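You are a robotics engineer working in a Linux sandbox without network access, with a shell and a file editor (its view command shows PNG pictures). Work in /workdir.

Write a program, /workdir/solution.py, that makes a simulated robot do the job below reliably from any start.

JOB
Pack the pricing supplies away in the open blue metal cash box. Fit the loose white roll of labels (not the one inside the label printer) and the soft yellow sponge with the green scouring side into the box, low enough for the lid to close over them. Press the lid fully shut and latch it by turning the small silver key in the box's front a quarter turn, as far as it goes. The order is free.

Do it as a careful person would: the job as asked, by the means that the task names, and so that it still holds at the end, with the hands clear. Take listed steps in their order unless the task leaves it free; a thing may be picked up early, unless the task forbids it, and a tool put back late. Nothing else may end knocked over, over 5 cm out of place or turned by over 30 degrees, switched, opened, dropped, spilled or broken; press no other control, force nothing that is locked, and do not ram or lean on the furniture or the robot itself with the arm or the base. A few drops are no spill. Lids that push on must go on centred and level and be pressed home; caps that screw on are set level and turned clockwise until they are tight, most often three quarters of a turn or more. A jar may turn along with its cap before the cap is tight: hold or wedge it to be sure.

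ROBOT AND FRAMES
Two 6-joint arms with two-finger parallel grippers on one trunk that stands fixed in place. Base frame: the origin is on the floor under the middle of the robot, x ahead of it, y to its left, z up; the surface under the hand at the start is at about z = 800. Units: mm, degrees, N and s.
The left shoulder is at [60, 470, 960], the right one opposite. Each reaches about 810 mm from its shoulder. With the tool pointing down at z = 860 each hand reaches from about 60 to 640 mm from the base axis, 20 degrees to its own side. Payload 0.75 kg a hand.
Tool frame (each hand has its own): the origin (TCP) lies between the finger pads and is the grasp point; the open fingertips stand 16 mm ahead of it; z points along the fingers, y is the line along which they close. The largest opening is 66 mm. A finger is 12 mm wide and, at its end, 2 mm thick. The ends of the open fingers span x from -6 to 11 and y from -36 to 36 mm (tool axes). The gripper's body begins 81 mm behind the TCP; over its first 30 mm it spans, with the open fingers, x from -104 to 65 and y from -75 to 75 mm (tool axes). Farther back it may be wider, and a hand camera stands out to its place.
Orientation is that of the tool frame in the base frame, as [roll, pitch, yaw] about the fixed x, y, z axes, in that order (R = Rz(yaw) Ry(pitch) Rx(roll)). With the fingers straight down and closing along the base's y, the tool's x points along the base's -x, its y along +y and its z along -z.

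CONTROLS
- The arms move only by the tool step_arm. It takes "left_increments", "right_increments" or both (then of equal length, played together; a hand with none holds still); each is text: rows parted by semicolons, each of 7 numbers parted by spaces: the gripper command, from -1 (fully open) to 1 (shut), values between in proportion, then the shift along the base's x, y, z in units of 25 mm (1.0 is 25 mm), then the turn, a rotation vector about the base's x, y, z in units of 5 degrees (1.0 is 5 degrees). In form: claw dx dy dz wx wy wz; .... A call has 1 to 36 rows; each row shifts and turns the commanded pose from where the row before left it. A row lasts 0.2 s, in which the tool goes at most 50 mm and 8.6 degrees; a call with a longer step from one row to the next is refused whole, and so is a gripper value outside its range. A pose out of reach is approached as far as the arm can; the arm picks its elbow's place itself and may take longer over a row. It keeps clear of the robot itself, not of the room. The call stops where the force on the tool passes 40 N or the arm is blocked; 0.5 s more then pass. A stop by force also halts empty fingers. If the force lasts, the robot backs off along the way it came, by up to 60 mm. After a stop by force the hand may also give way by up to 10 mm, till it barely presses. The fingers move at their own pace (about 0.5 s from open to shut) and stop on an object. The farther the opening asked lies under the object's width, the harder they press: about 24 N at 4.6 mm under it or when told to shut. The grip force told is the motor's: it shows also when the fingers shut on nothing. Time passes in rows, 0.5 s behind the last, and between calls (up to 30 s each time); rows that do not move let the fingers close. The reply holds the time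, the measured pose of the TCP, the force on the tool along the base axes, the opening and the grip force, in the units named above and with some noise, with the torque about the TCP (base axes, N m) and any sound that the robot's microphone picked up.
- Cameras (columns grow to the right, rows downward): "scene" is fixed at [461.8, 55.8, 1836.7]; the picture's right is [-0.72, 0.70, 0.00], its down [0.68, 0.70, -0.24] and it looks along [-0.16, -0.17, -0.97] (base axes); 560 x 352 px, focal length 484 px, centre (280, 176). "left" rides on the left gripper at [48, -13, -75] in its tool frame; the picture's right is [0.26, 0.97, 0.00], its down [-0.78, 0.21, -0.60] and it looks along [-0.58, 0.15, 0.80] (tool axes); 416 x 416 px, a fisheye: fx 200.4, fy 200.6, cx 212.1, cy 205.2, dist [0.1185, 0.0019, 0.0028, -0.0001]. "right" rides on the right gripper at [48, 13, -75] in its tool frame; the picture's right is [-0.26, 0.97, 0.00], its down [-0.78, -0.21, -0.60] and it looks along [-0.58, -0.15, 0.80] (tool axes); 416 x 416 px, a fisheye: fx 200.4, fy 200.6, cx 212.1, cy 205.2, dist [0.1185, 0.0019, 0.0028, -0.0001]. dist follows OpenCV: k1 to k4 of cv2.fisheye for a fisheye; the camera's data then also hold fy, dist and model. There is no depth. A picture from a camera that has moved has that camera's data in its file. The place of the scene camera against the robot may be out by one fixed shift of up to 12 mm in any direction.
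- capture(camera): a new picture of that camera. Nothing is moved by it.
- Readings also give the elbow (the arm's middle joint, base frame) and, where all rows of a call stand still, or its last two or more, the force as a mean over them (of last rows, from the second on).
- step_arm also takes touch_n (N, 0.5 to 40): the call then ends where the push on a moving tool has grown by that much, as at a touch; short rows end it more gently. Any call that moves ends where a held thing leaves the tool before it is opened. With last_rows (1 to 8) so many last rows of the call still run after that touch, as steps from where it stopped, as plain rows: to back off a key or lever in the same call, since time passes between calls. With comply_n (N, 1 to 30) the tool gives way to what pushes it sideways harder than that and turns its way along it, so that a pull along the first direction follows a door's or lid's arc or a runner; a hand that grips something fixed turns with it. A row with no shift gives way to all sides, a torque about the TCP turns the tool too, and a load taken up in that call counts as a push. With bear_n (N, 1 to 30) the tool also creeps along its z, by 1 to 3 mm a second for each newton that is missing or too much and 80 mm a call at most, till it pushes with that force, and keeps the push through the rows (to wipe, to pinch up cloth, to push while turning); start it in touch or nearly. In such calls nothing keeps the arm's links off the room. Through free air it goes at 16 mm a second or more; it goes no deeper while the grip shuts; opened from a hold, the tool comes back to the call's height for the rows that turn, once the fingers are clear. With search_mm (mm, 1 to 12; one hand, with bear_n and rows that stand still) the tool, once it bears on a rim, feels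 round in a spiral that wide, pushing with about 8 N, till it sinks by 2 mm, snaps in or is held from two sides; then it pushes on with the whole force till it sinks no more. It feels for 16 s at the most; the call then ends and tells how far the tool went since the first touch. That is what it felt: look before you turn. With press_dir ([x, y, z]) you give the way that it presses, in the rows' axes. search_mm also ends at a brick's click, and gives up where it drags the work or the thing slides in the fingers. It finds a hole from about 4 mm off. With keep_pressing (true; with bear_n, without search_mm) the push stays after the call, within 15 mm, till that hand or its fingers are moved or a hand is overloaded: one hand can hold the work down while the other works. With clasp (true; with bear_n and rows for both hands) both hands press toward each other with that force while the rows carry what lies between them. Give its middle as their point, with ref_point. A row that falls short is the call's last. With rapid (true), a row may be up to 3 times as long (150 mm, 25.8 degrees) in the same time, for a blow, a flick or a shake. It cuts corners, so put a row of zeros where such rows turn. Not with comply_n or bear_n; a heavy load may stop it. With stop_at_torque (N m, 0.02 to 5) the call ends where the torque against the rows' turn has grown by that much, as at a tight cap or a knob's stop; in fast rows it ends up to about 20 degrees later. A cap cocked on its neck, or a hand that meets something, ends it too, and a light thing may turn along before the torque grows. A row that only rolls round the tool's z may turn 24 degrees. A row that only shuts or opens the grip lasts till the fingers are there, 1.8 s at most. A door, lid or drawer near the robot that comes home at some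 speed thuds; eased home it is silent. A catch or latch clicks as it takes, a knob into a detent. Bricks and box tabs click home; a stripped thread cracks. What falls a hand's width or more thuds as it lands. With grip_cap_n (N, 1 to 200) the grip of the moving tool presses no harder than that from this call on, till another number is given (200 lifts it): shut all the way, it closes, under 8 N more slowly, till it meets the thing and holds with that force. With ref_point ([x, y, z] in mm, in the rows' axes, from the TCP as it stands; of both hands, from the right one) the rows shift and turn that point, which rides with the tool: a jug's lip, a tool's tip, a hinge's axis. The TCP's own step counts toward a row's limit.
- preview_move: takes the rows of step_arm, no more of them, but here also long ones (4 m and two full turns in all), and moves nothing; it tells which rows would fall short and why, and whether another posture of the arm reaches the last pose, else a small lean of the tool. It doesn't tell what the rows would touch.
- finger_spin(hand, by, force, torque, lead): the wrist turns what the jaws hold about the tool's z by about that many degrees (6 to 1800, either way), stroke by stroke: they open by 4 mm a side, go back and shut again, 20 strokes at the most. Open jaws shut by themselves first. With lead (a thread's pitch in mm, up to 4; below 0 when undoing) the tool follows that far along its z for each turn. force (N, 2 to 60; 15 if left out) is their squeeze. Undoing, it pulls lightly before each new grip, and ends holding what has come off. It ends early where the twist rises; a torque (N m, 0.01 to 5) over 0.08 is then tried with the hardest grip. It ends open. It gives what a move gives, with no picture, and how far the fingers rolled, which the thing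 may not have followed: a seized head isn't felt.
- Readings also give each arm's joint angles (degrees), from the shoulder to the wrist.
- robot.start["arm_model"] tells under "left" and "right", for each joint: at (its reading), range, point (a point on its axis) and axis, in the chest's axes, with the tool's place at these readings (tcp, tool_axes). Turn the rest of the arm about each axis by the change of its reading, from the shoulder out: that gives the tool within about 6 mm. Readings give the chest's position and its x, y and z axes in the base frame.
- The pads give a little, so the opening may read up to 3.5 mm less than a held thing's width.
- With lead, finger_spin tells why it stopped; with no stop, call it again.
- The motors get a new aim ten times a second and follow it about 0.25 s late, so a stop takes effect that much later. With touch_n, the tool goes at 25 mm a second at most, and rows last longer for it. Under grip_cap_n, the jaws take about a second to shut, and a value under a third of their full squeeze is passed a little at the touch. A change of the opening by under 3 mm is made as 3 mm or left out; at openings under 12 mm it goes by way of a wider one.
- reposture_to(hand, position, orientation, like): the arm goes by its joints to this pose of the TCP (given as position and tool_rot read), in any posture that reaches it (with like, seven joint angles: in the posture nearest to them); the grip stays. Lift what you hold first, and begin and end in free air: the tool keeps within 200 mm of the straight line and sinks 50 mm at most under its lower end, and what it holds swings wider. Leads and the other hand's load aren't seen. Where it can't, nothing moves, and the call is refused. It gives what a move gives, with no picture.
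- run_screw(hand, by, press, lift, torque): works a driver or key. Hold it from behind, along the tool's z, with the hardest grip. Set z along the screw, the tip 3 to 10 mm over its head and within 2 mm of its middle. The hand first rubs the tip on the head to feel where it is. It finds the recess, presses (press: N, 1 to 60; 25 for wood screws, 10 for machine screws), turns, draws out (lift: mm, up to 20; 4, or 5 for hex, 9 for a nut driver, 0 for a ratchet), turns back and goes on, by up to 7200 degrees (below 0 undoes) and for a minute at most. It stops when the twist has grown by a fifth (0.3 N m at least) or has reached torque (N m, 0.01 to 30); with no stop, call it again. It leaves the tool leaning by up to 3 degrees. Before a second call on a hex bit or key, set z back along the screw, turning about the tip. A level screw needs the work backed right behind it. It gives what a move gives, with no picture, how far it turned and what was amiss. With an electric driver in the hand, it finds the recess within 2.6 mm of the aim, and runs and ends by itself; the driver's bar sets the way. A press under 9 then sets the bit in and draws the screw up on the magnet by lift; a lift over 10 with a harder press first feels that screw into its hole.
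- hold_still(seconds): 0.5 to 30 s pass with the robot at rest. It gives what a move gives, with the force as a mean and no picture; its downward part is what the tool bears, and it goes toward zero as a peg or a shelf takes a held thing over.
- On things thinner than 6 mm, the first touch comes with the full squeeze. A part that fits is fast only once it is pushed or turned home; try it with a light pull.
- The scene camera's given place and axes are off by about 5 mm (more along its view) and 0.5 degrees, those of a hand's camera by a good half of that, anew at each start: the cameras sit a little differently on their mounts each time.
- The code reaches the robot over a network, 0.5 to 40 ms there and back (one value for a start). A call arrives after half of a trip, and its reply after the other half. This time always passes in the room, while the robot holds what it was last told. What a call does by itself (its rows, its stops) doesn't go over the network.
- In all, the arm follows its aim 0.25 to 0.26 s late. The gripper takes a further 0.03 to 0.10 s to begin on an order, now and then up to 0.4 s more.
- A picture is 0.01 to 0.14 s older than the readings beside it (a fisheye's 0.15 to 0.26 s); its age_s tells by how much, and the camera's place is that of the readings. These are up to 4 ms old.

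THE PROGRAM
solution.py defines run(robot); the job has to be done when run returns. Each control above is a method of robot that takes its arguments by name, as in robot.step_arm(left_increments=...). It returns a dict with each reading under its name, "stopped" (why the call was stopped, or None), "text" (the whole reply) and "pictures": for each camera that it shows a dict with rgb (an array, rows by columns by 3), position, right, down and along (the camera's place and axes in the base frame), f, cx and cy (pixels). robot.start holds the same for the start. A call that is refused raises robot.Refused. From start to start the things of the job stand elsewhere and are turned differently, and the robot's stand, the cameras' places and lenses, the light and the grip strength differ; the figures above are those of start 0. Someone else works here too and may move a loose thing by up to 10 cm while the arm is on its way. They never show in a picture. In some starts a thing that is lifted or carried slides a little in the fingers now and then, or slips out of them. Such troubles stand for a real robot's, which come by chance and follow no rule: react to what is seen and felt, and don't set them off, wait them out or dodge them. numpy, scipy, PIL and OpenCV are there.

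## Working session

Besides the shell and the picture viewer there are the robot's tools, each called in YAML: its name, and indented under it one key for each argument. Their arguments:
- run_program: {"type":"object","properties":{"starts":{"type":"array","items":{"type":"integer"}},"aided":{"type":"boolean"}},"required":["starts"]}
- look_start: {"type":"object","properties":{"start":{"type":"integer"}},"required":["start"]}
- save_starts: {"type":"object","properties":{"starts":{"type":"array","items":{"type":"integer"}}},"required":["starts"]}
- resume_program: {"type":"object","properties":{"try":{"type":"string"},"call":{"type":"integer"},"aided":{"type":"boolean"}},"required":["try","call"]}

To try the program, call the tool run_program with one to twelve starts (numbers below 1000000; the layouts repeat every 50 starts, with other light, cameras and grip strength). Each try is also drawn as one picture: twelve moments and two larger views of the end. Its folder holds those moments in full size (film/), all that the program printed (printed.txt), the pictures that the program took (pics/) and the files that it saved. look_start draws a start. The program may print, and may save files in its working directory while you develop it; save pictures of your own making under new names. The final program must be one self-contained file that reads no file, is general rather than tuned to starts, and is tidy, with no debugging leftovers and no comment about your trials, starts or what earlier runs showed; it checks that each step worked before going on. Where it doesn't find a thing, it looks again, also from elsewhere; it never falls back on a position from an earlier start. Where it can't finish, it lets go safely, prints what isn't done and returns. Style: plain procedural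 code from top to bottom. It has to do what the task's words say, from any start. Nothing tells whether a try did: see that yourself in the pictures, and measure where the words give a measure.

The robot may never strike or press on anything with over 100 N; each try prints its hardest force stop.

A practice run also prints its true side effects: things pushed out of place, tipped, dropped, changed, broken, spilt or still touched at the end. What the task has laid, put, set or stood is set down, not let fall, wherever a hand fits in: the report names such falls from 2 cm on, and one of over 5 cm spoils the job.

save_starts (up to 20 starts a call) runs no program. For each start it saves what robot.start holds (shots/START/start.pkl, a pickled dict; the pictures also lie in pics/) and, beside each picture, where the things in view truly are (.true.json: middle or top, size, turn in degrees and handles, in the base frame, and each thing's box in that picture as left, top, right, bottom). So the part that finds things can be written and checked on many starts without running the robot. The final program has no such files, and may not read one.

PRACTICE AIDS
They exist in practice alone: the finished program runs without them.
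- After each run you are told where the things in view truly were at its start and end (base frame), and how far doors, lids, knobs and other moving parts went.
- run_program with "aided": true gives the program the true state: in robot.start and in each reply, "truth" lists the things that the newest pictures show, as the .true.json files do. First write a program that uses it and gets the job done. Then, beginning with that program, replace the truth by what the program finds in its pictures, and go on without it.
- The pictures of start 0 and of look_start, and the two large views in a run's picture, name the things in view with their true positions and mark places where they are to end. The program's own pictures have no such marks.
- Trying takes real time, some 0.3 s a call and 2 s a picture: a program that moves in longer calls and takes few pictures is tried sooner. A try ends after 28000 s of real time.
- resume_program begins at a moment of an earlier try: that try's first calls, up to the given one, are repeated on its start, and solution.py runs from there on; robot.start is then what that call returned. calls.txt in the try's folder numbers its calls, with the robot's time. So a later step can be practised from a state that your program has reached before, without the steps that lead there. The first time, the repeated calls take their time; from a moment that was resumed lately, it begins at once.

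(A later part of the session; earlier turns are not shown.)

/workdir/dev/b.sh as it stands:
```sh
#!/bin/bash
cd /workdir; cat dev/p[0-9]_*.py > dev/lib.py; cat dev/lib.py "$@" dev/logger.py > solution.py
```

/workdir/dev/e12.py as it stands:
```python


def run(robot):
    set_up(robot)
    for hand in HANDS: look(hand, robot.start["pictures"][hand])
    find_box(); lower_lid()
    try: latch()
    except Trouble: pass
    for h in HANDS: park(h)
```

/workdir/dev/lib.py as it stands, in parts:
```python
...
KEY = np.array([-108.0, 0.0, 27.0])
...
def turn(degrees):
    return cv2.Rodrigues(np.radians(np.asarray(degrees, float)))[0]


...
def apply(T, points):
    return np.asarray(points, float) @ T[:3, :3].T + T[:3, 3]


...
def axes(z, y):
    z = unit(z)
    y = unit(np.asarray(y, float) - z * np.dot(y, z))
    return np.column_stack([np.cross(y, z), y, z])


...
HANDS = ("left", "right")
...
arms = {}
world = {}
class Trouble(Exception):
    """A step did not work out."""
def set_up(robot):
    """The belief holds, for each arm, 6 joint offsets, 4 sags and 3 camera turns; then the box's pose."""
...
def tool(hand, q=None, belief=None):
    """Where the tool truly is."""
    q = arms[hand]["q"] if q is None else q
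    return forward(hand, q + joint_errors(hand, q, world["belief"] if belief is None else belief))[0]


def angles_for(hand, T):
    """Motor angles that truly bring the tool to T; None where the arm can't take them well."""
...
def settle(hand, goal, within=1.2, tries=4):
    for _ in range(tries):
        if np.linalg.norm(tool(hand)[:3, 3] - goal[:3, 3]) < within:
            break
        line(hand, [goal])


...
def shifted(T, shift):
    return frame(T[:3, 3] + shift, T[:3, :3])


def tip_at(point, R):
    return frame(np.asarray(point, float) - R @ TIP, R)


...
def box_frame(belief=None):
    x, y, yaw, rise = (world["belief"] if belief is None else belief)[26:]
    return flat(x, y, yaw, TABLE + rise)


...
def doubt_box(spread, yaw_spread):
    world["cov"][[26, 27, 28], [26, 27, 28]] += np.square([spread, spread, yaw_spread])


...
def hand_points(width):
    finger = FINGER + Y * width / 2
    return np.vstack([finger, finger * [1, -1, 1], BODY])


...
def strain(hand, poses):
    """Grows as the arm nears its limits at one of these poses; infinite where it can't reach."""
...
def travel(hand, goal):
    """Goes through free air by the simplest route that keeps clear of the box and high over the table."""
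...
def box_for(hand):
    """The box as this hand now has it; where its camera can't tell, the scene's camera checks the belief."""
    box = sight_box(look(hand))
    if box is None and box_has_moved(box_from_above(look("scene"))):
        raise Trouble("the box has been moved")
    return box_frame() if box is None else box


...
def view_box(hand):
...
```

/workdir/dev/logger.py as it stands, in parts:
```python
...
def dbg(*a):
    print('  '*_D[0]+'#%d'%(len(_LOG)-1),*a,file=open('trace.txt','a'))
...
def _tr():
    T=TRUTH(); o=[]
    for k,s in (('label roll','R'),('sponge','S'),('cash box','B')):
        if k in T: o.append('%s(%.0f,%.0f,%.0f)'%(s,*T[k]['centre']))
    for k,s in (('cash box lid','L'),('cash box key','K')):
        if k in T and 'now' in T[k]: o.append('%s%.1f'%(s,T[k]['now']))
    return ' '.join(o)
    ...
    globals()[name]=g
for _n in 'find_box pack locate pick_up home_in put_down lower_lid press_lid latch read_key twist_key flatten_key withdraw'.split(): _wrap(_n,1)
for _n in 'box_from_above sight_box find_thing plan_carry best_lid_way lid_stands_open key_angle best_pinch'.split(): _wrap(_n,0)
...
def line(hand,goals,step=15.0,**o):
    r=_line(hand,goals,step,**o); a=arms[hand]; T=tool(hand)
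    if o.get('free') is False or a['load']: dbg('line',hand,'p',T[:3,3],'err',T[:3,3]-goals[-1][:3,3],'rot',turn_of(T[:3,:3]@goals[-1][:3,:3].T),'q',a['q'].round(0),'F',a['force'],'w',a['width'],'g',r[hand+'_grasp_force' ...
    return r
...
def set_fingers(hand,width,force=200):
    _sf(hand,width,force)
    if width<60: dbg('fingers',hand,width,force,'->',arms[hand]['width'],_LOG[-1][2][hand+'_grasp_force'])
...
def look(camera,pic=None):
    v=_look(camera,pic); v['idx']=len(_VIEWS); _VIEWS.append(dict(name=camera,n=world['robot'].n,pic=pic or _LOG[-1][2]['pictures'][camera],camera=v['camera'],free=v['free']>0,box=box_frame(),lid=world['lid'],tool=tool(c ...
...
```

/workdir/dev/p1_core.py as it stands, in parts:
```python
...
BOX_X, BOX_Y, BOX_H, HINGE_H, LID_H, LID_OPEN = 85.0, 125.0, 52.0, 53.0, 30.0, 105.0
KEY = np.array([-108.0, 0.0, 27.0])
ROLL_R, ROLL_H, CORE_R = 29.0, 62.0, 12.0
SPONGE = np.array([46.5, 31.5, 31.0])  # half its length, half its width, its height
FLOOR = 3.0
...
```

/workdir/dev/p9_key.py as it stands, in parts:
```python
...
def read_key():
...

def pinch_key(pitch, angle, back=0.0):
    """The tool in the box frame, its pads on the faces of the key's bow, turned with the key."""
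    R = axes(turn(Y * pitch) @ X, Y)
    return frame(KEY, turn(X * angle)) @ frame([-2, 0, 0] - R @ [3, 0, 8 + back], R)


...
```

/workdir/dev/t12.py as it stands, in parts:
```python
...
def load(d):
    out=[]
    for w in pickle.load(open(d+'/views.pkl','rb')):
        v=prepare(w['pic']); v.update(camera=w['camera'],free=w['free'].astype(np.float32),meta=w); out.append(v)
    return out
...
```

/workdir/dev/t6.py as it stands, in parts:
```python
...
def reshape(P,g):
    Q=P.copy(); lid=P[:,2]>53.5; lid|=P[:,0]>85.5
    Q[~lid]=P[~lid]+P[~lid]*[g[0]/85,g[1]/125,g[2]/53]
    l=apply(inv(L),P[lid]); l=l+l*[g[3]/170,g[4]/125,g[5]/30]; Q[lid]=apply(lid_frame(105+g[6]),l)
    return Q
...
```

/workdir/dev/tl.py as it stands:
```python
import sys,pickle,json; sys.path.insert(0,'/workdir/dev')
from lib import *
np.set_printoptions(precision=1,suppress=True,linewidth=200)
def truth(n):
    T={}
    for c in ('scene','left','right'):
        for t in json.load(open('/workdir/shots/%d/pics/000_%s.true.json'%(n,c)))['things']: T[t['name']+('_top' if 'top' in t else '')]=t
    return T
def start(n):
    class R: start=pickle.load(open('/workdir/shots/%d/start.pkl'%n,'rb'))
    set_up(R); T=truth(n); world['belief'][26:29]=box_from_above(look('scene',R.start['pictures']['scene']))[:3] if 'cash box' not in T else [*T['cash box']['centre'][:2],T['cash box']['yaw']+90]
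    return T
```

```bash
cd /workdir/dev; cat t18.py; cat v2.py; cat > t21.py <<'E'
import sys,pickle,json,glob
from lib import *
class R: pass
def roll_key(pitch, swing, angle, flip=1, back=0.0):
    d = turn(Z*swing) @ turn(Y * pitch) @ X
    return tip_at(KEY + [-4, 0, 0] + (6 - back) * d, axes(d, flip*np.cross(turn(X * angle) @ Z, d)))
r=R(); r.start=pickle.load(open('../shots/0/start.pkl','rb')); set_up(r)
for bx in [(471,0,0),(471,-50,0),(471,-100,0),(521,-50,0),(521,50,0),(490,-91,4),(471,100,0),(571,0,0),(421,0,0)]:
    world['belief'][26:29]=bx
    print(bx)
    for hand in HANDS:
        o=[]
        for pitch in (34,38,42,46):
          for sw in (0,):
            P=[roll_key(pitch,sw,a) for a in np.linspace(0,115,12)]
            low=min(apply(T,hand_points(16))[:,2].min() for T in P)
            q=angles_for(hand,box_frame()@P[0])
            o.append('%d:%.0f low%.0f q%s'%(pitch,strain(hand,[box_frame()@T for T in P+[roll_key(pitch,sw,0,back=70)]]),low,None if q is None else q.round(0).astype(int).tolist()))
        print('  ',hand,' | '.join(o))
E
python3 t21.py; grep -h "cash box middle" -r ../runs/*/printed.txt 2>/dev/null | head -3; python3 - <<'E'
import json,glob
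for n in range(30):
    f=glob.glob('/workdir/shots/%d/**/*scene*.true.json'%n,recursive=True)[0]
    T=json.load(open(f)); T=T if isinstance(T,list) else T.get('things',T)
    print(n,[ (t['centre'][:2],t.get('turn')) for t in T if t['name']=='cash box' and 'centre' in t],end='; ')
E
```

```text
from tl import *
import lib,time
np.set_printoptions(precision=0,suppress=True,linewidth=200)
for n in map(int,sys.argv[1:]):
    T=start(n); S=lib.world['robot'].start
    lib.park=lambda h:None; lib.world['robot'].capture=lambda camera:S
    keep=world['belief'].copy(); v=look_over_table(); world['belief']=keep
    if 'sponge' not in T or 'label roll' not in T: print(n,'unseen'); continue
    c=np.array(T['sponge']['corners'])[:,:2]; e1=c[1]-c[0];e2=c[2]-c[1]
    if np.linalg.norm(e1)<np.linalg.norm(e2): e1=e2
    world['things']={'roll':dict(pose=flat(*T['label roll']['centre'][:2],0),half=np.array([29.,29]),height=62,round=True),'sponge':dict(pose=flat(*T['sponge']['centre'][:2],yaw_of(e1)),half=SPONGE[:2],height=31,round=False)}
    th=world['things']['sponge']; v["clutter"][cover(v, apply(inv(v["camera"]) @ th["pose"], thing_points(th)[::4]), 14)] = 0
    out='%d %s v%s '%(n,keep[26:29],[len(list(viewpoints(h))) for h in HANDS])
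    for name in ('roll','sponge'):
        for k in range(2):
            t0=time.time(); hand,grip,sp=plan_carry(name); c1,p=best_pick(hand,name,grip); c2,s=best_place(hand,name,grip,list(sp(name)))
            out+='| %s %s t%.0f %.0f+%.0f r%.0f %s %.0fs '%(name[0],hand[0],np.degrees(np.arccos(-grip[2,2])),c1,c2,room(box_frame()@s@grip,66,name),'RELAY' if sp is not spots_in_box else '',time.time()-t0)
            world['things'][name]['pose']=box_frame()@s
            if sp is spots_in_box: break
    out+='| lid %s'%(best_lid_way(),); world['lid']=0
    kv=key_viewpoints(); out+=' kv %d/%d'%(sum(h=='left' for h,_ in kv),len(kv)); out+=' pinch %s'%(best_pinch(0),)
    print(out,flush=True)
import sys,pickle; sys.path.insert(0,'/workdir/dev')
from lib import *
# v2.py cols size run:idx ...   draws the believed box outline and the masked part
n,size=int(sys.argv[1]),int(sys.argv[2]); ims=[]
for a in sys.argv[3:]:
    r,i=a.split(':'); v=pickle.load(open('/workdir/runs/%s/views.pkl'%r,'rb'))[int(i)]
    p=prepare(v['pic']); im=(255*(v['pic']['rgb'][...,::-1]/255.)**0.7).astype(np.uint8); im[~v['free']]=im[~v['free']]//2+np.uint8([0,0,60])
    s=size/max(im.shape[:2]); im=cv2.resize(im,None,fx=s,fy=s,interpolation=cv2.INTER_CUBIC if s>1 else cv2.INTER_AREA)
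    C=inv(v['camera'])@v['box']
    for uv in project(p,apply(C,box_outline(inv(C)[:3,3],v['lid'])[0])): cv2.circle(im,tuple(np.int32((uv+0.5)*s)),1,(0,255,255),-1)
    c=np.zeros((size,size,3),np.uint8); c[:im.shape[0],:im.shape[1]]=im[:size,:size]; cv2.putText(c,a,(4,16),0,0.5,(0,255,0),1); ims.append(c)
while len(ims)%n: ims.append(ims[0]*0)
cv2.imwrite('/workdir/dev/a.png',np.vstack([np.hstack(ims[i:i+n]) for i in range(0,len(ims),n)]))
(471, 0, 0)
   left 34:0 low9 q[75, 44, 84, -69, 59, 118] | 38:0 low15 q[74, 43, 84, -64, 57, 113] | 42:0 low15 q[73, 42, 83, -59, 56, 109] | 46:0 low15 q[72, 42, 81, -54, 55, 104]
   right 34:inf low9 q[75, 44, 84, -69, 59, 118] | 38:inf low15 q[74, 43, 84, -64, 57, 114] | 42:inf low15 q[73, 42, 83, -59, 56, 109] | 46:inf low15 q[72, 42, 82, -54, 55, 104]
(471, -50, 0)
   left 34:0 low9 q[76, 53, 67, -64, 63, 109] | 38:0 low15 q[75, 52, 66, -59, 62, 105] | 42:0 low15 q[74, 51, 65, -54, 62, 101] | 46:0 low15 q[73, 51, 64, -49, 61, 97]
   right 34:inf low9 q[73, 37, 98, -75, 55, 126] | 38:inf low15 q[72, 36, 98, -70, 53, 121] | 42:inf low15 q[71, 35, 97, -65, 51, 116] | 46:inf low15 q[70, 34, 96, -59, 50, 110]
(471, -100, 0)
   left 34:inf low9 q[77, 65, 42, -59, 70, 98] | 38:13 low15 q[77, 64, 41, -54, 70, 94] | 42:17 low15 q[76, 64, 39, -50, 71, 90] | 46:22 low15 q[75, 64, 36, -45, 72, 87]
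   right 34:inf low9 q[71, 32, 111, -81, 53, 133] | 38:inf low15 q[70, 30, 110, -76, 50, 128] | 42:inf low15 q[69, 29, 109, -71, 47, 122] | 46:inf low15 q[67, 28, 108, -65, 45, 116]
(521, -50, 0)
   left 34:0 low9 q[71, 56, 61, -64, 61, 104] | 38:0 low15 q[70, 55, 60, -59, 60, 99] | 42:0 low15 q[69, 55, 58, -53, 60, 95] | 46:0 low15 q[68, 54, 56, -48, 60, 90]
   right 34:inf low9 q[67, 40, 94, -76, 52, 122] | 38:inf low15 q[66, 39, 93, -71, 50, 116] | 42:inf low15 q[65, 38, 92, -65, 48, 110] | 46:inf low15 q[64, 37, 90, -58, 47, 104]
(521, 50, 0)
   left 34:0 low9 q[67, 40, 94, -76, 52, 122] | 38:0 low15 q[66, 39, 93, -71, 50, 116] | 42:0 low15 q[65, 38, 91, -65, 48, 110] | 46:0 low15 q[64, 37, 90, -58, 47, 103]
   right 34:inf low9 q[71, 55, 61, -64, 61, 104] | 38:inf low15 q[70, 55, 60, -59, 60, 99] | 42:inf low15 q[69, 54, 58, -53, 60, 95] | 46:inf low15 q[68, 54, 56, -48, 60, 90]
(490, -91, 4)
   left 34:inf low9 qNone | 38:inf low15 qNone | 42:inf low15 qNone | 46:inf low15 qNone
   right 34:inf low9 q[68, 31, 112, -86, 48, 133] | 38:inf low15 q[67, 30, 111, -81, 45, 127] | 42:inf low15 q[65, 29, 110, -75, 43, 120] | 46:inf low15 q[64, 28, 108, -68, 41, 113]
(471, 100, 0)
   left 34:3 low9 q[71, 32, 111, -81, 53, 133] | 38:2 low15 q[70, 30, 110, -76, 50, 128] | 42:0 low15 q[69, 29, 109, -71, 47, 122] | 46:0 low15 q[67, 28, 108, -65, 45, 116]
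   right 34:inf low9 q[77, 65, 42, -59, 70, 98] | 38:inf low15 q[77, 64, 41, -54, 70, 94] | 42:inf low15 q[76, 64, 39, -50, 71, 90] | 46:inf low15 q[75, 64, 37, -45, 72, 87]
(571, 0, 0)
   left 34:0 low9 q[64, 50, 72, -69, 53, 107] | 38:0 low15 q[63, 49, 71, -63, 52, 102] | 42:0 low15 q[62, 49, 69, -57, 52, 96] | 46:0 low15 q[61, 49, 67, -51, 52, 90]
   right 34:inf low9 q[64, 50, 72, -69, 53, 107] | 38:inf low15 q[63, 49, 71, -63, 52, 102] | 42:inf low15 q[62, 49, 69, -57, 52, 96] | 46:inf low15 q[61, 49, 67, -51, 52, 90]
(421, 0, 0)
   left 34:0 low9 q[81, 43, 87, -67, 62, 122] | 38:0 low15 q[80, 41, 87, -63, 60, 118] | 42:0 low15 q[79, 40, 87, -59, 59, 113] | 46:0 low15 q[77, 40, 86, -54, 57, 109]
   right 34:inf low9 q[81, 43, 88, -67, 62, 122] | 38:inf low15 q[80, 41, 87, -63, 60, 118] | 42:inf low15 q[79, 40, 87, -59, 59, 114] | 46:inf low15 q[77, 40, 86, -54, 57, 109]
0 [([471.0, -50.0], None)]; 1 [([471.0, 0.0], None)]; 2 [([490.0, -91.0], None)]; 3 [([471.0, 0.0], None)]; 4 [([470.0, -100.0], None)]; 5 [([471.0, 0.0], None)]; 6 [([471.0, -50.0], None)]; 7 [([521.0, 50.0], None)]; 8 [([471.0, 0.0], None)]; 9 [([471.0, 0.0], None)]; 10 [([471.0, 0.0], None)]; 11 [([471.0, 0.0], None)]; 12 [([471.0, 0.0], None)]; 13 [([471.0, 0.0], None)]; 14 [([471.0, 0.0], None)]; 15 [([471.0, 0.0], None)]; 16 [([519.0, 104.0], None)]; 17 [([471.0, 0.0], None)]; 18 [([521.0, -50.0], None)]; 19 [([471.0, 0.0], None)]; 20 [([471.0, 0.0], None)]; 21 [([471.0, 0.0], None)]; 22 []; 23 [([521.0, -50.0], None)]; 24 [([471.0, 0.0], None)]; 25 [([471.0, 50.0], None)]; 26 [([523.0, 71.0], None)]; 27 [([471.0, 0.0], None)]; 28 [([521.0, 50.0], None)]; 29 [([471.0, 0.0], None)]; 
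```

```bash
cd /workdir/dev; cp p9_key.py old/p9_key_press.py; python3 - <<'E'
s=open('p9_key.py').read()
i=s.index('def pinch_key')
s=s[:i]+'''def pinch_key(way, angle, back=0.0):
    """The tool in the box frame, slanting down at the key's bow and rolled with it."""
    pitch, swing, flip = way
    d = turn(Z * swing) @ turn(Y * pitch) @ X
    return tip_at(KEY + [-4, 0, 0] + (6 - back) * d, axes(d, flip * np.cross(turn(X * angle) @ Z, d)))


def best_pinch(begin):
    """The hand, and the way in which it comes at the key as low as the table lets it."""
    options = []
    for hand in HANDS:
        for way in np.mgrid[36:49:3, -20:1:10, -1:2:2].reshape(3, -1).T.tolist():
            poses = [pinch_key(way, begin, 70)] + [pinch_key(way, angle) for angle in np.linspace(begin, KEY_END, 12)]
            if min(apply(T, hand_points(20))[:, 2].min() for T in poses) > 11:
                cost = strain(hand, [box_frame() @ T for T in poses + [pinch_key(way, KEY_END, 60)]])
                options.append((cost + way[0] - 0.2 * way[1], hand, way))
    if np.isinf(min(options)[0]):
        raise Trouble("no hand reaches the key")
    return min(options)[1:]


KEY_END = 110


def twist_key(begin):
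    """Pinches the key's bow and rolls the hand till the key is at its stop."""
    hand, way = best_pinch(begin)
    view_box(hand)
    travel(hand, box_frame() @ pinch_key(way, begin, 70))
    box = box_for(hand)
    arms[hand]["grip"] = 1 - 26 / 33
    for back, step in ((25, 8), (0, 4)):
        line(hand, [box @ pinch_key(way, begin, back)], step)
        settle(hand, box @ pinch_key(way, begin, back))
    set_fingers(hand, 0)
    for angles in np.split(np.linspace(begin, KEY_END, 22)[1:], 7):
        r = line(hand, [box @ pinch_key(way, a) for a in angles], 8, free=False)
        look(hand); dbg('roll', angles[-1], _tr(), r[hand + '_ft_torque'])
        if r["stopped"]:
            break
    set_fingers(hand, 30)
    doubt_box(6, 2)
    line(hand, [shifted(tool(hand), -60 * tool(hand)[:3, 2])], 8, free=False)


def latch():
    for turns in range(3):
        angle = read_key()
        if angle >= (88 if turns < 2 else 86):
            return
        twist_key(max(angle, 0))
    raise Trouble("the key doesn't go to its stop")
'''
open('p9_key.py','w').write(s)
E
sed -i 's/ twist_key flatten_key / twist_key /' logger.py; ./b.sh dev/e12.py; grep -A14 "> twist_key" ../runs/026_start18/trace.txt | cut -c1-220
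```

```text
  #42 > twist_key (0) t=90
    #42 < best_pinch (0) = (right, 76, 46) | R(371,-166,831) S(313,192,816) B(522,-54,828) L-0.0 K-0.0
    #45 < sight_box (right:18) = [530.9 -53.9 801.5 y-1] | R(371,-166,831) S(313,192,816) B(522,-54,828) L-0.0 K-0.0
    #47 < sight_box (right:19) = [531.1 -54.2 801.9 y-1] | R(371,-166,831) S(313,192,816) B(522,-54,828) L-0.0 K-0.0
    #53 fingers right 0 200 -> 2.3 32.7
    #54 line right p [422.8 -53.6 837.6] err [ 0.6  0.3 -0.1] rot [-0.7  0.4  0.1] q [52. 37. 80. -9. 47. 55.] F [ 9.9 13.7 -0.6] w 2.3 g 32.9
    #55 line right p [422.9 -54.2 837. ] err [ 0.7  1.4 -0.2] rot [-0.5  0.4  0.2] q [49. 33. 90.  4. 33. 44.] F [10.8 13.3 -2.5] w 2.3 g 32.9
    #56 line right p [425.7 -50.3 852.5] err [ 3.5  6.7 16.2] rot [ 1.9 -0.4 -0. ] q [46. 30. 98. 37. 22. 14.] F [ 7.7  4.9 10.3] w 2.6 g 33.1
    #57 line right p [437.8 -41.2 880.3] err [15.7 17.1 45.1] rot [ 5.1 -3.8  0.3] q [ 43.  29. 102.  89.  23. -36.] F [11.8 11.3 30.2] w 4.7 g 33.2
    #58 fingers right 22 200 -> 21.6 0.2
    #59 line right p [418.7 -69.  868.5] err [ 4.1 10.1 13. ] rot [ 2.6 -0.9  0.9] q [ 41.  26. 108.  85.  24. -34.] F [ 9.   8.5 -2.4] w 21.6 g 0.0
  #60 < twist_key  = None | R(355,-193,831) S(313,192,816) B(540,-13,828) L-0.0 K44.3
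  #60 > read_key () t=122
    #63 < sight_box (right:20) = [549.0 -52.8 801.4 y2] | R(355,-193,831) S(313,192,816) B(540,-13,828) L-0.0 K44.3
    #63 < key_angle (right:20, [549.0 -52.8 801.4 y2]) = None | R(355,-193,831) S(313,192,816) B(540,-13,828) L-0.0 K44.3
```

run_program:
  starts: [0,2,11]
  aided: true

```text
start 0: the program ran to its end; ended at 130 s after 72 calls; force stops 0; side effects: none; picture: runs/027_start0/film.png
truly, at the start (base frame, mm): label roll middle [416.0, -276.0, 831.0], turned -35.0 degrees; cash box top [478.0, -50.0, 803.0], turned -90.0 degrees; sponge middle [322.0, 188.0, 816.0]; cash box lid middle [601.0, -50.0, 933.0], turned to 105.0 degrees (shut 0.0, open 105.0); cash box key middle [381.0, -46.0, 826.0], turned to -0.0 degrees (shut 0.0, open 90.0); cash box middle [471.0, -50.0, 828.0], turned -90.0 degrees; rubber stamp middle [530.0, -330.0, 839.0], turned -90.0 degrees; stock card middle [540.0, 170.0, 800.0], turned -90.0 degrees; ink pad middle [620.0, -240.0, 808.0], turned -90.0 degrees
truly, at the end (base frame, mm): label roll middle [416.0, -276.0, 831.0], turned -35.0 degrees; sponge middle [322.0, 188.0, 816.0]; cash box lid middle [469.0, -51.0, 876.0], turned to -0.0 degrees (shut 0.0, open 105.0); cash box key middle [383.0, -49.0, 832.0], turned to 90.0 degrees (shut 0.0, open 90.0); spray bottle middle [525.0, 530.0, 935.0], turned -70.0 degrees; rubber stamp middle [530.0, -330.0, 839.0], turned -90.0 degrees
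truly, parts that move: cash box lid turns from 0 (shut) to 105 (open) degrees: 105 at the start, -0 to 105 on the way, -0 at the end; cash box key turns from 0 (shut) to 90 (open) degrees: -0 at the start, -0 to 90 on the way, 90 at the end; spray bottle trigger turns from 0 (shut) to 20 (open) degrees: -0 at the start, -0 to -0 on the way, -0 at the end

start 2: the program ran to its end; ended at 165 s after 93 calls; force stops 0; side effects: none; picture: runs/027_start2/film.png
truly, at the start (base frame, mm): label roll middle [285.0, -427.0, 831.0], turned -98.0 degrees; cash box top [498.0, -91.0, 803.0], turned -86.0 degrees; sponge middle [311.0, 179.0, 816.0]; cash box lid middle [621.0, -82.0, 933.0], turned to 105.0 degrees (shut 0.0, open 105.0); cash box key middle [401.0, -93.0, 826.0], turned to -0.0 degrees (shut 0.0, open 90.0); rubber stamp middle [530.0, -380.0, 839.0], turned -90.0 degrees; cash box middle [490.0, -91.0, 828.0], turned -86.0 degrees; stock card middle [540.0, 120.0, 800.0], turned -90.0 degrees; ink pad middle [620.0, -290.0, 808.0], turned -90.0 degrees
truly, at the end (base frame, mm): label roll middle [285.0, -427.0, 831.0], turned -98.0 degrees; sponge middle [311.0, 179.0, 816.0]; cash box lid middle [501.0, -96.0, 876.0], turned to -0.0 degrees (shut 0.0, open 105.0); cash box key middle [415.0, -101.0, 832.0], turned to 90.0 degrees (shut 0.0, open 90.0); spray bottle middle [525.0, 480.0, 935.0], turned -70.0 degrees; rubber stamp middle [530.0, -380.0, 839.0], turned -90.0 degrees
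truly, parts that move: cash box lid turns from 0 (shut) to 105 (open) degrees: 105 at the start, -0 to 105 on the way, -0 at the end; cash box key turns from 0 (shut) to 90 (open) degrees: -0 at the start, -0 to 90 on the way, 90 at the end; spray bottle trigger turns from 0 (shut) to 20 (open) degrees: -0 at the start, -0 to -0 on the way, -0 at the end

start 11: the program ran to its end; ended at 131 s after 73 calls; force stops 0; side effects: none; picture: runs/027_start11/film.png
truly, at the start (base frame, mm): label roll middle [452.0, -330.0, 831.0], turned 103.0 degrees; cash box top [478.0, 0.0, 803.0], turned -90.0 degrees; sponge middle [479.0, 376.0, 816.0]; cash box lid middle [601.0, 0.0, 933.0], turned to 105.0 degrees (shut 0.0, open 105.0); cash box key middle [381.0, 4.0, 826.0], turned to -0.0 degrees (shut 0.0, open 90.0); cash box middle [471.0, 0.0, 828.0], turned -90.0 degrees; rubber stamp middle [530.0, -280.0, 839.0], turned -90.0 degrees; stock card middle [540.0, 220.0, 800.0], turned -90.0 degrees
truly, at the end (base frame, mm): label roll middle [452.0, -330.0, 831.0], turned 103.0 degrees; sponge middle [479.0, 376.0, 816.0]; cash box lid middle [468.0, 0.0, 876.0], turned to -0.0 degrees (shut 0.0, open 105.0); cash box key middle [381.0, 3.0, 832.0], turned to 90.0 degrees (shut 0.0, open 90.0); spray bottle trigger middle [512.0, 614.0, 1025.0], turned to -0.0 degrees (shut 0.0, open 20.0); spray bottle middle [525.0, 580.0, 935.0], turned -70.0 degrees; rubber stamp middle [530.0, -280.0, 839.0], turned -90.0 degrees; measuring jug middle [530.0, -660.0, 872.0], turned 10.0 degrees; stock card middle [540.0, 220.0, 800.0], turned -90.0 degrees; print key middle [612.0, -516.0, 852.0], slid to -0.0 (shut 0.0, open 3.0)
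truly, parts that move: cash box lid turns from 0 (shut) to 105 (open) degrees: 105 at the start, -0 to 105 on the way, -0 at the end; cash box key turns from 0 (shut) to 90 (open) degrees: -0 at the start, -0 to 90 on the way, 90 at the end; spray bottle trigger turns from 0 (shut) to 20 (open) degrees: -0 at the start, -0 to -0 on the way, -0 at the end; print key slides from 0 (shut) to 3 (open) mm: -0 at the start, -0 to -0 on the way, -0 at the end
```

```bash
cd /workdir; python3 dev/s.py 027; for s in 0 2 11; do echo == $s; sed -n '/> twist_key/,$p' runs/027_start$s/trace.txt | grep -E "line|roll|best_p|fingers|key_angle|CALL"| sed 's/R([^)]*) S([^)]*)//' | cut -c1-170; done
```

```text
027_start0 #35thud K-1/-0.0 (l,(36,0,1)) K90/90.0  t=130 cpu 4 R(416,-276,831) S(322,188,816) B(473,-51,828) L-0.0 K90.0
027_start2 #35thud K0/-0.0 (l,(36,-10,1)) #58 STOP  row 7 left : held thing left tool;  K60/59.8 (r,(36,0,-1)) K90/90.0  t=165 cpu 5 R(285,-427,831) S(311,179,816) B(504,-96,828) L-0.0 K90.0
027_start11 #35thud K-1/-0.0 (l,(36,0,1)) K90/90.0  t=131 cpu 4 R(452,-330,831) S(479,376,816) B(471,0,828) L-0.0 K90.0
== 0
    #42 < best_pinch (0) = (left, (36, 0, 1)) |  B(470,-49,828) L-0.0 K-0.0
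    #52 fingers left 0 200 -> 2.3 23.9
    #53 line left p [361.5 -51.3 834.5] err [-1.   0.8 -1.7] rot [-1.2  0.8  1.2] q [ 75.  53.  65. -62.  64.  91.] F [-4.  10.1  3.9] w 4.6 g 23.6
    #54 roll 15.714285714285715  B(470,-49,828) L-0.0 K11.0 [-0.11, 0.05, 0.59]
    #55 line left p [361.2 -51.8 834.3] err [-1.1  1.1 -1.6] rot [-1.   0.9  1. ] q [ 75.  53.  65. -62.  64.  73.] F [-5.  13.7  4.4] w 6.9 g 24.2
    #56 roll 31.42857142857143  B(470,-49,828) L-0.0 K29.7 [-0.16, -0.12, 0.38]
    #57 line left p [360.8 -51.9 834.5] err [-1.1  1.5 -0.9] rot [-0.7  1.2  1.2] q [ 75.  53.  64. -61.  65.  56.] F [-4.2 13.6  4.5] w 8.6 g 23.7
    #58 roll 47.142857142857146  B(471,-50,828) L-0.0 K45.2 [-0.18, 0.0, 0.41]
    #59 line left p [360.1 -52.9 834.8] err [-1.4  1.  -0. ] rot [-0.2  1.3  0.7] q [ 76.  53.  64. -61.  65.  41.] F [-2.6  0.7  5.9] w 8.9 g 23.7
    #60 roll 62.85714285714286  B(471,-50,828) L-0.0 K61.5 [0.05, -0.15, 0.54]
    #61 line left p [358.9 -53.  835.2] err [-2.2  1.   0.9] rot [-0.1  1.4  0.7] q [ 76.  53.  64. -61.  65.  28.] F [-4.7 10.4  6.7] w 8.2 g 24.3
    #62 roll 78.57142857142857  B(471,-51,828) L-0.0 K77.3 [-0.28, -0.04, 0.13]
    #63 line left p [357.1 -54.2 835.2] err [-3.6 -0.2  1.5] rot [-0.3  1.6  0.9] q [ 76.  53.  63. -61.  65.  15.] F [-7.1 21.6  6.4] w 7.3 g 24.0
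    #64 roll 94.28571428571429  B(471,-51,828) L-0.0 K90.0 [-0.5, -0.15, -0.15]
    #65 line left p [355.4 -55.4 835.4] err [-4.9 -1.4  2.2] rot [-0.2  1.7  1. ] q [ 76.  54.  63. -60.  66.   2.] F [-7.6 23.   7.8] w 8.2 g 23.5
    #66 roll 110.0  B(473,-51,828) L-0.0 K90.0 [-0.56, -0.11, -0.08]
    #67 fingers left 30 200 -> 30.4 0.0
    #68 line left p [307.  -56.5 863.7] err [-1.9 -1.1 -4.7] rot [1.1 1.9 0.6] q [ 81.  49.  64. -56.  72.  -1.] F [  4.5 -21.9  -7.1] w 30.4 g 0.1
    #71 < key_angle (left:27, [485.7 -51.3 799.7 y-0]) = 90 |  B(473,-51,828) L-0.0 K90.0
== 2
    #42 < best_pinch (0) = (left, (36, -10, 1)) |  B(490,-91,828) L-0.0 K-0.0
    #51 fingers left 0 200 -> 4.0 32.0
    #52 line left p [370.7 -94.5 835.5] err [-0.3  0.3 -0.8] rot [-1.   0.4  0.7] q [ 75.  59.  52. -58.  59.  79.] F [-5.3 16.2  5. ] w 6.5 g 32.1
    #53 roll 15.714285714285715  B(490,-91,828) L-0.0 K14.2 [-0.29, -0.15, 0.35]
    #54 line left p [370.  -94.3 835.4] err [-0.7  1.3 -0.7] rot [-0.7  1.1  0.9] q [ 75.  59.  51. -57.  60.  62.] F [-9.4 27.5  5.1] w 8.0 g 32.3
    #55 roll 31.42857142857143  B(490,-91,828) L-0.0 K29.6 [-0.37, -0.1, 0.12]
    #56 line left p [369.2 -95.6 835.4] err [-1.2  0.5 -0.2] rot [-0.8  1.1  0.8] q [ 75.  60.  51. -57.  60.  47.] F [-2.4  3.5  4.8] w 8.2 g 31.9
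    #57 roll 47.142857142857146  B(491,-92,828) L-0.0 K45.0 [-0.15, -0.07, 0.56]
    #58 CALL left STOP stopped in row 7 (left hand): the held thing left the tool; the commanded pose is now the measured one ['stopped in row 7 (left hand): the held thi
    #58 line left p [366.4 -99.  837.6] err [-3.6 -2.6  2.4] rot [-0.2  1.1 -0.3] q [ 75.  60.  50. -57.  60.  32.] F [-3.2 12.2  0.7] w 0.0 g 25.0
    #59 roll 62.85714285714286  B(499,-97,828) L-0.0 K59.8 [-0.12, 0.0, -0.2]
    #60 fingers left 30 200 -> 30.0 0.1
    #61 line left p [ 320.2 -101.8  874.3] err [ 1.1 -8.   0.2] rot [-0.2  0.4  0.5] q [ 80.  54.  53. -55.  65.  33.] F [  5.4 -26.8  -6.2] w 30.0 g 0.0
    #64 < key_angle (left:24, [500.5 -91.1 800.1 y6]) = 60 |  B(499,-97,828) L-0.0 K59.8
    #64 < best_pinch (60) = (right, (36, 0, -1)) |  B(499,-97,828) L-0.0 K59.8
    #73 fingers right 0 200 -> 9.7 31.9
    #74 line right p [377.7 -99.2 834.2] err [-0.5  1.4  1.2] rot [-1.1 -0.5  1.6] q [ 67.  31. 112. -91.  44.  24.] F [ 0.9  7.6 -7.1] w 9.2 g 32.3
    #75 roll 67.14285714285714  B(500,-97,828) L-0.0 K65.1 [-0.27, -0.67, 0.06]
    #76 line right p [377.5 -98.6 834.8] err [-0.9  1.9  1.6] rot [-1.2 -0.4  1.3] q [ 67.  31. 112. -90.  44.  29.] F [-6.3 -9.9  7.2] w 8.8 g 31.9
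    #77 roll 74.28571428571428  B(501,-96,828) L-0.0 K71.9 [-0.13, -0.2, 0.54]
    #78 line right p [377.9 -97.6 835.4] err [-0.6  2.8  1.8] rot [-0.8 -0.6  1.3] q [ 67.  31. 111. -91.  44.  35.] F [-4.1 -2.5  7.2] w 8.2 g 32.2
    #79 roll 81.42857142857143  B(502,-96,828) L-0.0 K79.2 [-0.16, -0.32, 0.17]
    #80 line right p [378.  -97.  835.9] err [-0.7  3.4  2.1] rot [-0.5 -0.6  1.2] q [ 67.  31. 111. -91.  44.  42.] F [-4.9 -3.5  6.6] w 7.3 g 31.4
    #81 roll 88.57142857142857  B(503,-96,828) L-0.0 K86.5 [-0.28, -0.39, -0.08]
    #82 line right p [378.3 -96.1 836.5] err [-0.6  4.3  2.5] rot [-0.9 -0.9  1.7] q [ 67.  31. 111. -91.  44.  47.] F [-4.  -2.5  7.5] w 6.7 g 31.9
    #83 roll 95.71428571428572  B(504,-96,828) L-0.0 K90.0 [-0.49, -0.43, -0.07]
    #84 line right p [378.2 -96.3 836.8] err [-0.9  4.1  2.5] rot [-1.7 -1.2  2.4] q [ 67.  31. 112. -92.  44.  52.] F [0.9 8.7 6.9] w 7.6 g 31.9
    #85 roll 102.85714285714286  B(504,-96,828) L-0.0 K90.0 [-0.41, -0.08, 0.3]
    #86 line right p [378.  -96.2 837.1] err [-1.2  4.3  2.6] rot [-1.6 -1.3  2.5] q [ 67.  31. 112. -92.  44.  59.] F [-2.8  2.8  8.5] w 8.6 g 31.8
    #87 roll 110.0  B(504,-96,828) L-0.0 K90.0 [-0.46, -0.14, 0.42]
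    #88 fingers right 30 200 -> 29.6 0.0
    #89 line right p [ 333.3 -105.9  870. ] err [2.1 0.4 1.8] rot [ 0.2 -0.2  0.5] q [ 73.  23. 117. -84.  48.  57.] F [ 4.7 11.5 -8.1] w 29.6 g 0.0
    #92 < key_angle (right:34, [504.8 -92.0 801.3 y5]) = 90 |  B(504,-96,828) L-0.0 K90.0
== 11
    #42 < best_pinch (0) = (left, (36, 0, 1)) |  B(470,1,828) L-0.0 K-0.0
    #53 fingers left 0 200 -> 2.2 33.0
    #54 line left p [356.7  -0.5 837.2] err [ 0.6  1.  -0. ] rot [-1.3  0.4  1.2] q [ 74.  44.  84. -67.  58. 101.] F [-4.5 11.2  6.1] w 4.0 g 32.9
    #55 roll 15.714285714285715  B(470,2,828) L-0.0 K18.8 [-0.14, -0.18, 0.66]
    #56 line left p [356.9  -1.4 837.1] err [1.  0.9 0.2] rot [-0.8  0.7  1. ] q [ 74.  44.  83. -66.  58.  82.] F [-7.  20.6  6. ] w 6.8 g 33.1
    #57 roll 31.42857142857143  B(470,1,828) L-0.0 K35.1 [-0.33, -0.27, 0.17]
    #58 line left p [356.5  -1.2 836.2] err [ 1.   1.7 -0.2] rot [-0.4  0.5  0.6] q [ 74.  44.  83. -67.  58.  66.] F [-2.5  7.6  5.8] w 8.5 g 32.8
    #59 roll 47.142857142857146  B(471,1,828) L-0.0 K50.7 [-0.38, -0.21, 0.16]
    #60 line left p [356.3  -2.  836.5] err [1.2 1.3 0.6] rot [-0.7  0.8  1. ] q [ 74.  44.  83. -66.  58.  52.] F [-5.4 11.   7.1] w 9.4 g 33.1
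    #61 roll 62.85714285714286  B(471,0,828) L-0.0 K65.4 [-0.16, -0.3, 0.56]
    #62 line left p [355.5  -2.  836.4] err [0.8 1.5 1. ] rot [0.3 0.6 0.1] q [ 74.  44.  83. -66.  58.  37.] F [-4.7 12.   7.5] w 9.8 g 32.4
    #63 roll 78.57142857142857  B(471,0,828) L-0.0 K81.7 [-0.34, -0.39, -0.08]
    #64 line left p [354.6  -2.9 836.3] err [0.3 0.6 1.5] rot [-0.7  1.   1. ] q [ 74.  44.  83. -66.  59.  25.] F [-4.3  9.8  7.1] w 9.9 g 33.0
    #65 roll 94.28571428571429  B(471,0,828) L-0.0 K90.0 [-0.62, -0.39, 0.01]
    #66 line left p [352.8  -3.3 836.2] err [-1.1  0.1  1.9] rot [-1.2  1.2  1.5] q [ 74.  44.  83. -65.  59.  13.] F [-3.1  4.9  9.2] w 11.7 g 33.1
    #67 roll 110.0  B(471,0,828) L-0.0 K90.0 [-0.65, -0.38, 0.13]
    #68 fingers left 30 200 -> 30.1 0.1
    #69 line left p [303.   -5.8 866.2] err [-0.9 -1.6 -6.1] rot [-2.1  1.1  1.6] q [ 80.  39.  85. -61.  63.  15.] F [  5.2 -18.5  -8.6] w 30.1 g 0.1
    #72 < key_angle (left:27, [477.5 -0.6 800.1 y-1]) = 90 |  B(471,0,828) L-0.0 K90.0
```

```bash
cd /workdir/dev; python3 - <<'E'
s=open('p9_key.py').read()
s=s.replace("KEY + [-4, 0, 0] + (6 - back) * d","KEY + [-2.5, 0, 0] + (7 - back) * d")
i=s.index('KEY_END = 110')
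s=s[:i]+'''def twist_key(begin, force):
    """Pinches the key's bow and rolls the hand till the key is at its stop."""
    hand, way = best_pinch(begin)
    view_box(hand)
    travel(hand, box_frame() @ pinch_key(way, begin, 70))
    box = box_for(hand)
    arms[hand]["grip"] = 1 - 28 / 33
    for back, step in ((25, 8), (0, 4)):
        line(hand, [box @ pinch_key(way, begin, back)], step)
        settle(hand, box @ pinch_key(way, begin, back))
    set_fingers(hand, 0, force)
    if arms[hand]["width"] > 1:
        line(hand, [box @ pinch_key(way, angle) for angle in np.linspace(begin, KEY_END, 12)], 10, free=False, rest=2)
    set_fingers(hand, 30)
    doubt_box(6, 2)
    line(hand, [shifted(tool(hand), -60 * tool(hand)[:3, 2])], 8, free=False)


def latch():
    for force in (15, 22, 30):
        angle = read_key()
        if angle >= 88:
            return
        twist_key(max(angle, 0), force)
    if read_key() < 85:
        raise Trouble("the key doesn't go to its stop")
'''
open('p9_key.py','w').write(s)
s=open('p1_core.py').read()
s=s.replace("KEY = np.array([-108.0, 0.0, 27.0])\n","KEY = np.array([-108.0, 0.0, 27.0])\nKEY_END = 106.0  # the hand rolls past the key's stop by the play of its grip\n")
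open('p1_core.py','w').write(s)
E
./b.sh dev/e12.py; ls ../runs/025_start18; cat ../runs/025_start18/printed.txt | tail -20; grep -n "" ../runs/025_start18/trace.txt | sed -n '/pack (sponge/,$p' | sed 's/R([^)]*) //; s/ B(.*//' | cut -c1-170 | head -70
```

```text
calls.txt
film
film.png
log.pkl
pics
printed.txt
solution.py
trace.txt
views.pkl
Traceback (most recent call last):
  File "solution.py", line 1438, in run
    try: _run(_Rob(robot))
         ~~~~^^^^^^^^^^^^^
  File "solution.py", line 1363, in run
    attempt(*steps[0][1:])
    ~~~~~~~^^^^^^^^^^^^^^^
  File "solution.py", line 1344, in attempt
    return step(*arguments)
  File "solution.py", line 1415, in g
    try: r=f(*a,**k)
           ~^^^^^^^^
  File "solution.py", line 1137, in pack
    put_down(next(filter(holds, HANDS)))
             ~~~~^^^^^^^^^^^^^^^^^^^^^^
StopIteration
39:#48 > pack (sponge) t=80
40:  #48 > locate (sponge) t=80
41:    #50 < box_from_above (scene:20) = [529.2 -50.3   0.2 801.6] | S(313,192,816)
42:    #50 < find_thing (roll, scene:20) = [527.2 -111.1 802.6 y0] h62 | S(313,192,816)
43:    #50 < find_thing (sponge, scene:20) = [317.5 194.0 802.6 y83] h31 | S(313,192,816)
44:  #50 < locate  = None | S(313,192,816)
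45:  #50 > pick_up (sponge) t=84
46:    #50 < plan_carry (sponge) = (left, [-33.9 18.9 24.0 y135], spots_between_hands) | S(313,192,816)
47:    #50 > home_in (left, sponge, [-33.9 18.9 24.0 y135]) t=84
48:      #53 < find_thing (sponge, left:21) = [320.3 191.5 802.6 y84] h31 | S(313,192,816)
49:      #55 < find_thing (sponge, left:22) = [319.6 191.6 802.6 y83] h31 | S(313,192,816)
50:      #58 < find_thing (sponge, left:23) = [319.4 191.6 802.6 y83] h31 | S(313,192,816)
51:    #59 < home_in  = [319.4 191.6 802.6 y83] | S(313,192,816)
52:    #60 line left p [295.7 160.6 825.6] err [-1.2  0.5 -1. ] rot [0.2 0.1 0.2] q [ 54.  21. 110.  -2.  51.  92.] F [ 2.2 -2.3  5.6] w 66.0 g 0.1
53:    #61 fingers left 0 6 -> 25.5 3.7
54:    #62 line left p [297.  158.7 910.2] err [ 0.2 -1.4 -0.4] rot [ 0.1  0.1 -0.4] q [ 54.  12. 104.  -2.  66.  92.] F [-1.7  0.4 -9.7] w 25.5 g 3.6
55:  #62 < pick_up  = None | S(315,192,902)
56:  #62 > put_down (left) t=104
57:    #65 < sight_box (left:24) = [529.3 -50.4 801.5 y-0] | S(270,-59,895)
58:    #66 line left p [294.3 -22.1 848.2] err [1.  1.2 1.6] rot [-0.1 -0.  -0.1] q [ 65.  45.  60.  -2.  75. -59.] F [ 3.2 -6.1  5.8] w 21.3 g 4.6
59:    #67 line left p [292.1 -22.3 823.3] err [-1.1  1.   1.7] rot [-0.1 -0.1  0. ] q [ 66.  47.  62.  -2.  72. -59.] F [ 2.2 -3.9  5.9] w 21.3 g 4.7
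60:    #70 < find_thing (sponge, left:25) = [278.4 -61.5 802.7 y102] h31 | S(269,-61,816)
61:  #70 < put_down  = None | S(269,-61,816)
62:  #70 > locate (sponge) t=122
63:    #72 < box_from_above (scene:26) = [529.2 -50.4   0.2 801.6] | S(269,-61,816)
64:    #72 < find_thing (roll, scene:26) = [527.3 -111.1 802.7 y0] h62 | S(269,-61,816)
65:    #72 < find_thing (sponge, scene:26) = [275.1 -62.4 802.7 y101] h31 | S(269,-61,816)
66:  #72 < locate  = None | S(269,-61,816)
67:  #72 > pick_up (sponge) t=129
68:    #72 < plan_carry (sponge) = (right, [-34.9 19.9 23.8 y135], spots_in_box) | S(269,-61,816)
69:    #72 > home_in (right, sponge, [-34.9 19.9 23.8 y135]) t=129
70:      #75 < find_thing (sponge, right:27) = [276.5 -60.8 802.7 y101] h31 | S(269,-61,816)
71:      #78 < find_thing (sponge, right:28) = [276.1 -61.2 802.7 y101] h31 | S(269,-61,816)
72:      #80 < find_thing (sponge, right:29) = [275.6 -61.3 802.7 y101] h31 | S(269,-61,816)
73:    #81 < home_in  = [275.6 -61.3 802.7 y101] | S(269,-61,816)
74:    #82 line right p [ 264.2 -100.2  828. ] err [ 1.2 -0.8  1.5] rot [-0.4 -0.3 -0. ] q [ 64.  16. 122. -13.  20.  13.] F [0.7 2.6 6.4] w 66.0 g 0.1
75:    #83 fingers right 0 6 -> 30.7 3.5
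76:    #84 line right p [266.6 -99.4 914.6] err [ 3.6 -0.   4. ] rot [-0.2 -0.5 -0.4] q [ 64.   5. 116.  -9.  35.   9.] F [ 0.1  0.7 -8.1] w 29.9 g 3.7
77:    #85 line right p [ 263.  -100.9  908.7] err [-0.  -1.5 -1.8] rot [-0.3  0.1 -0.1] q [ 64.   6. 117.  -9.  35.   8.] F [1.8 1.5 6.5] w 27.8 g 3.3
78:  #85 < pick_up  = None | S(262,-74,870)
79:  #85 > put_down (right) t=151
80:    #86 CALL right STOP stopped in row 22 (right hand): the held thing left the tool; the commanded pose is now the measured one ['stopped in row 22 (right hand): the 
81:    #86 TROUBLE the right arm was stopped: stopped in row 22 (right hand): the held thing left the tool; the commanded pose is now the measured one
82:  #86 TROUBLE the right arm was stopped: stopped in row 22 (right hand): the held thing left the tool; the commanded pose is now the measured one
83:#86 > withdraw (left) t=157
84:#86 < withdraw  = None | S(521,20,820)
85:#86 > withdraw (right) t=157
86:  #87 fingers right 0 6 -> 0.0 25.9
87:  #88 fingers right 12.0 200 -> 12.0 0.1
88:#90 < withdraw  = None | S(521,20,820)
89:#91 < box_from_above (scene:30) = [529.2 -50.6   0.2 801.6] | S(521,20,820)
90:#91 > pack (sponge) t=164
91:  #91 > locate (sponge) t=164
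92:    #92 < box_from_above (scene:31) = [529.2 -50.7   0.2 801.6] | S(521,20,820)
93:    #92 < find_thing (roll, scene:31) = [527.2 -111.1 802.7 y0] h62 | S(521,20,820)
94:    #92 < find_thing (sponge, scene:31) = [526.4 20.6 802.7 y139] h31 | S(521,20,820)
95:  #92 < locate  = None | S(521,20,820)
96:  #92 > pick_up (sponge) t=164
97:    #92 < plan_carry (sponge) = (left, [-34.9 19.9 23.8 y135], spots_between_hands) | S(521,20,820)
98:    #92 > home_in (left, sponge, [-34.9 19.9 23.8 y135]) t=164
99:      #96 < find_thing (sponge, left:32) = [529.7 16.8 802.7 y138] h31 | S(521,20,820)
100:      #99 < find_thing (sponge, left:33) = None | S(521,20,820)
101:      #99 TROUBLE the sponge is not where it was
102:    #99 TROUBLE the sponge is not where it was
103:  #99 TROUBLE the sponge is not where it was
104:#99 > withdraw (left) t=175
105:#102 < withdraw  = None | S(521,20,820)
106:#102 > withdraw (right) t=182
107:#102 < withdraw  = None | S(521,20,820)
108:#103 < box_from_above (scene:34) = [529.2 -50.6   0.2 801.6] | S(521,20,820)
```

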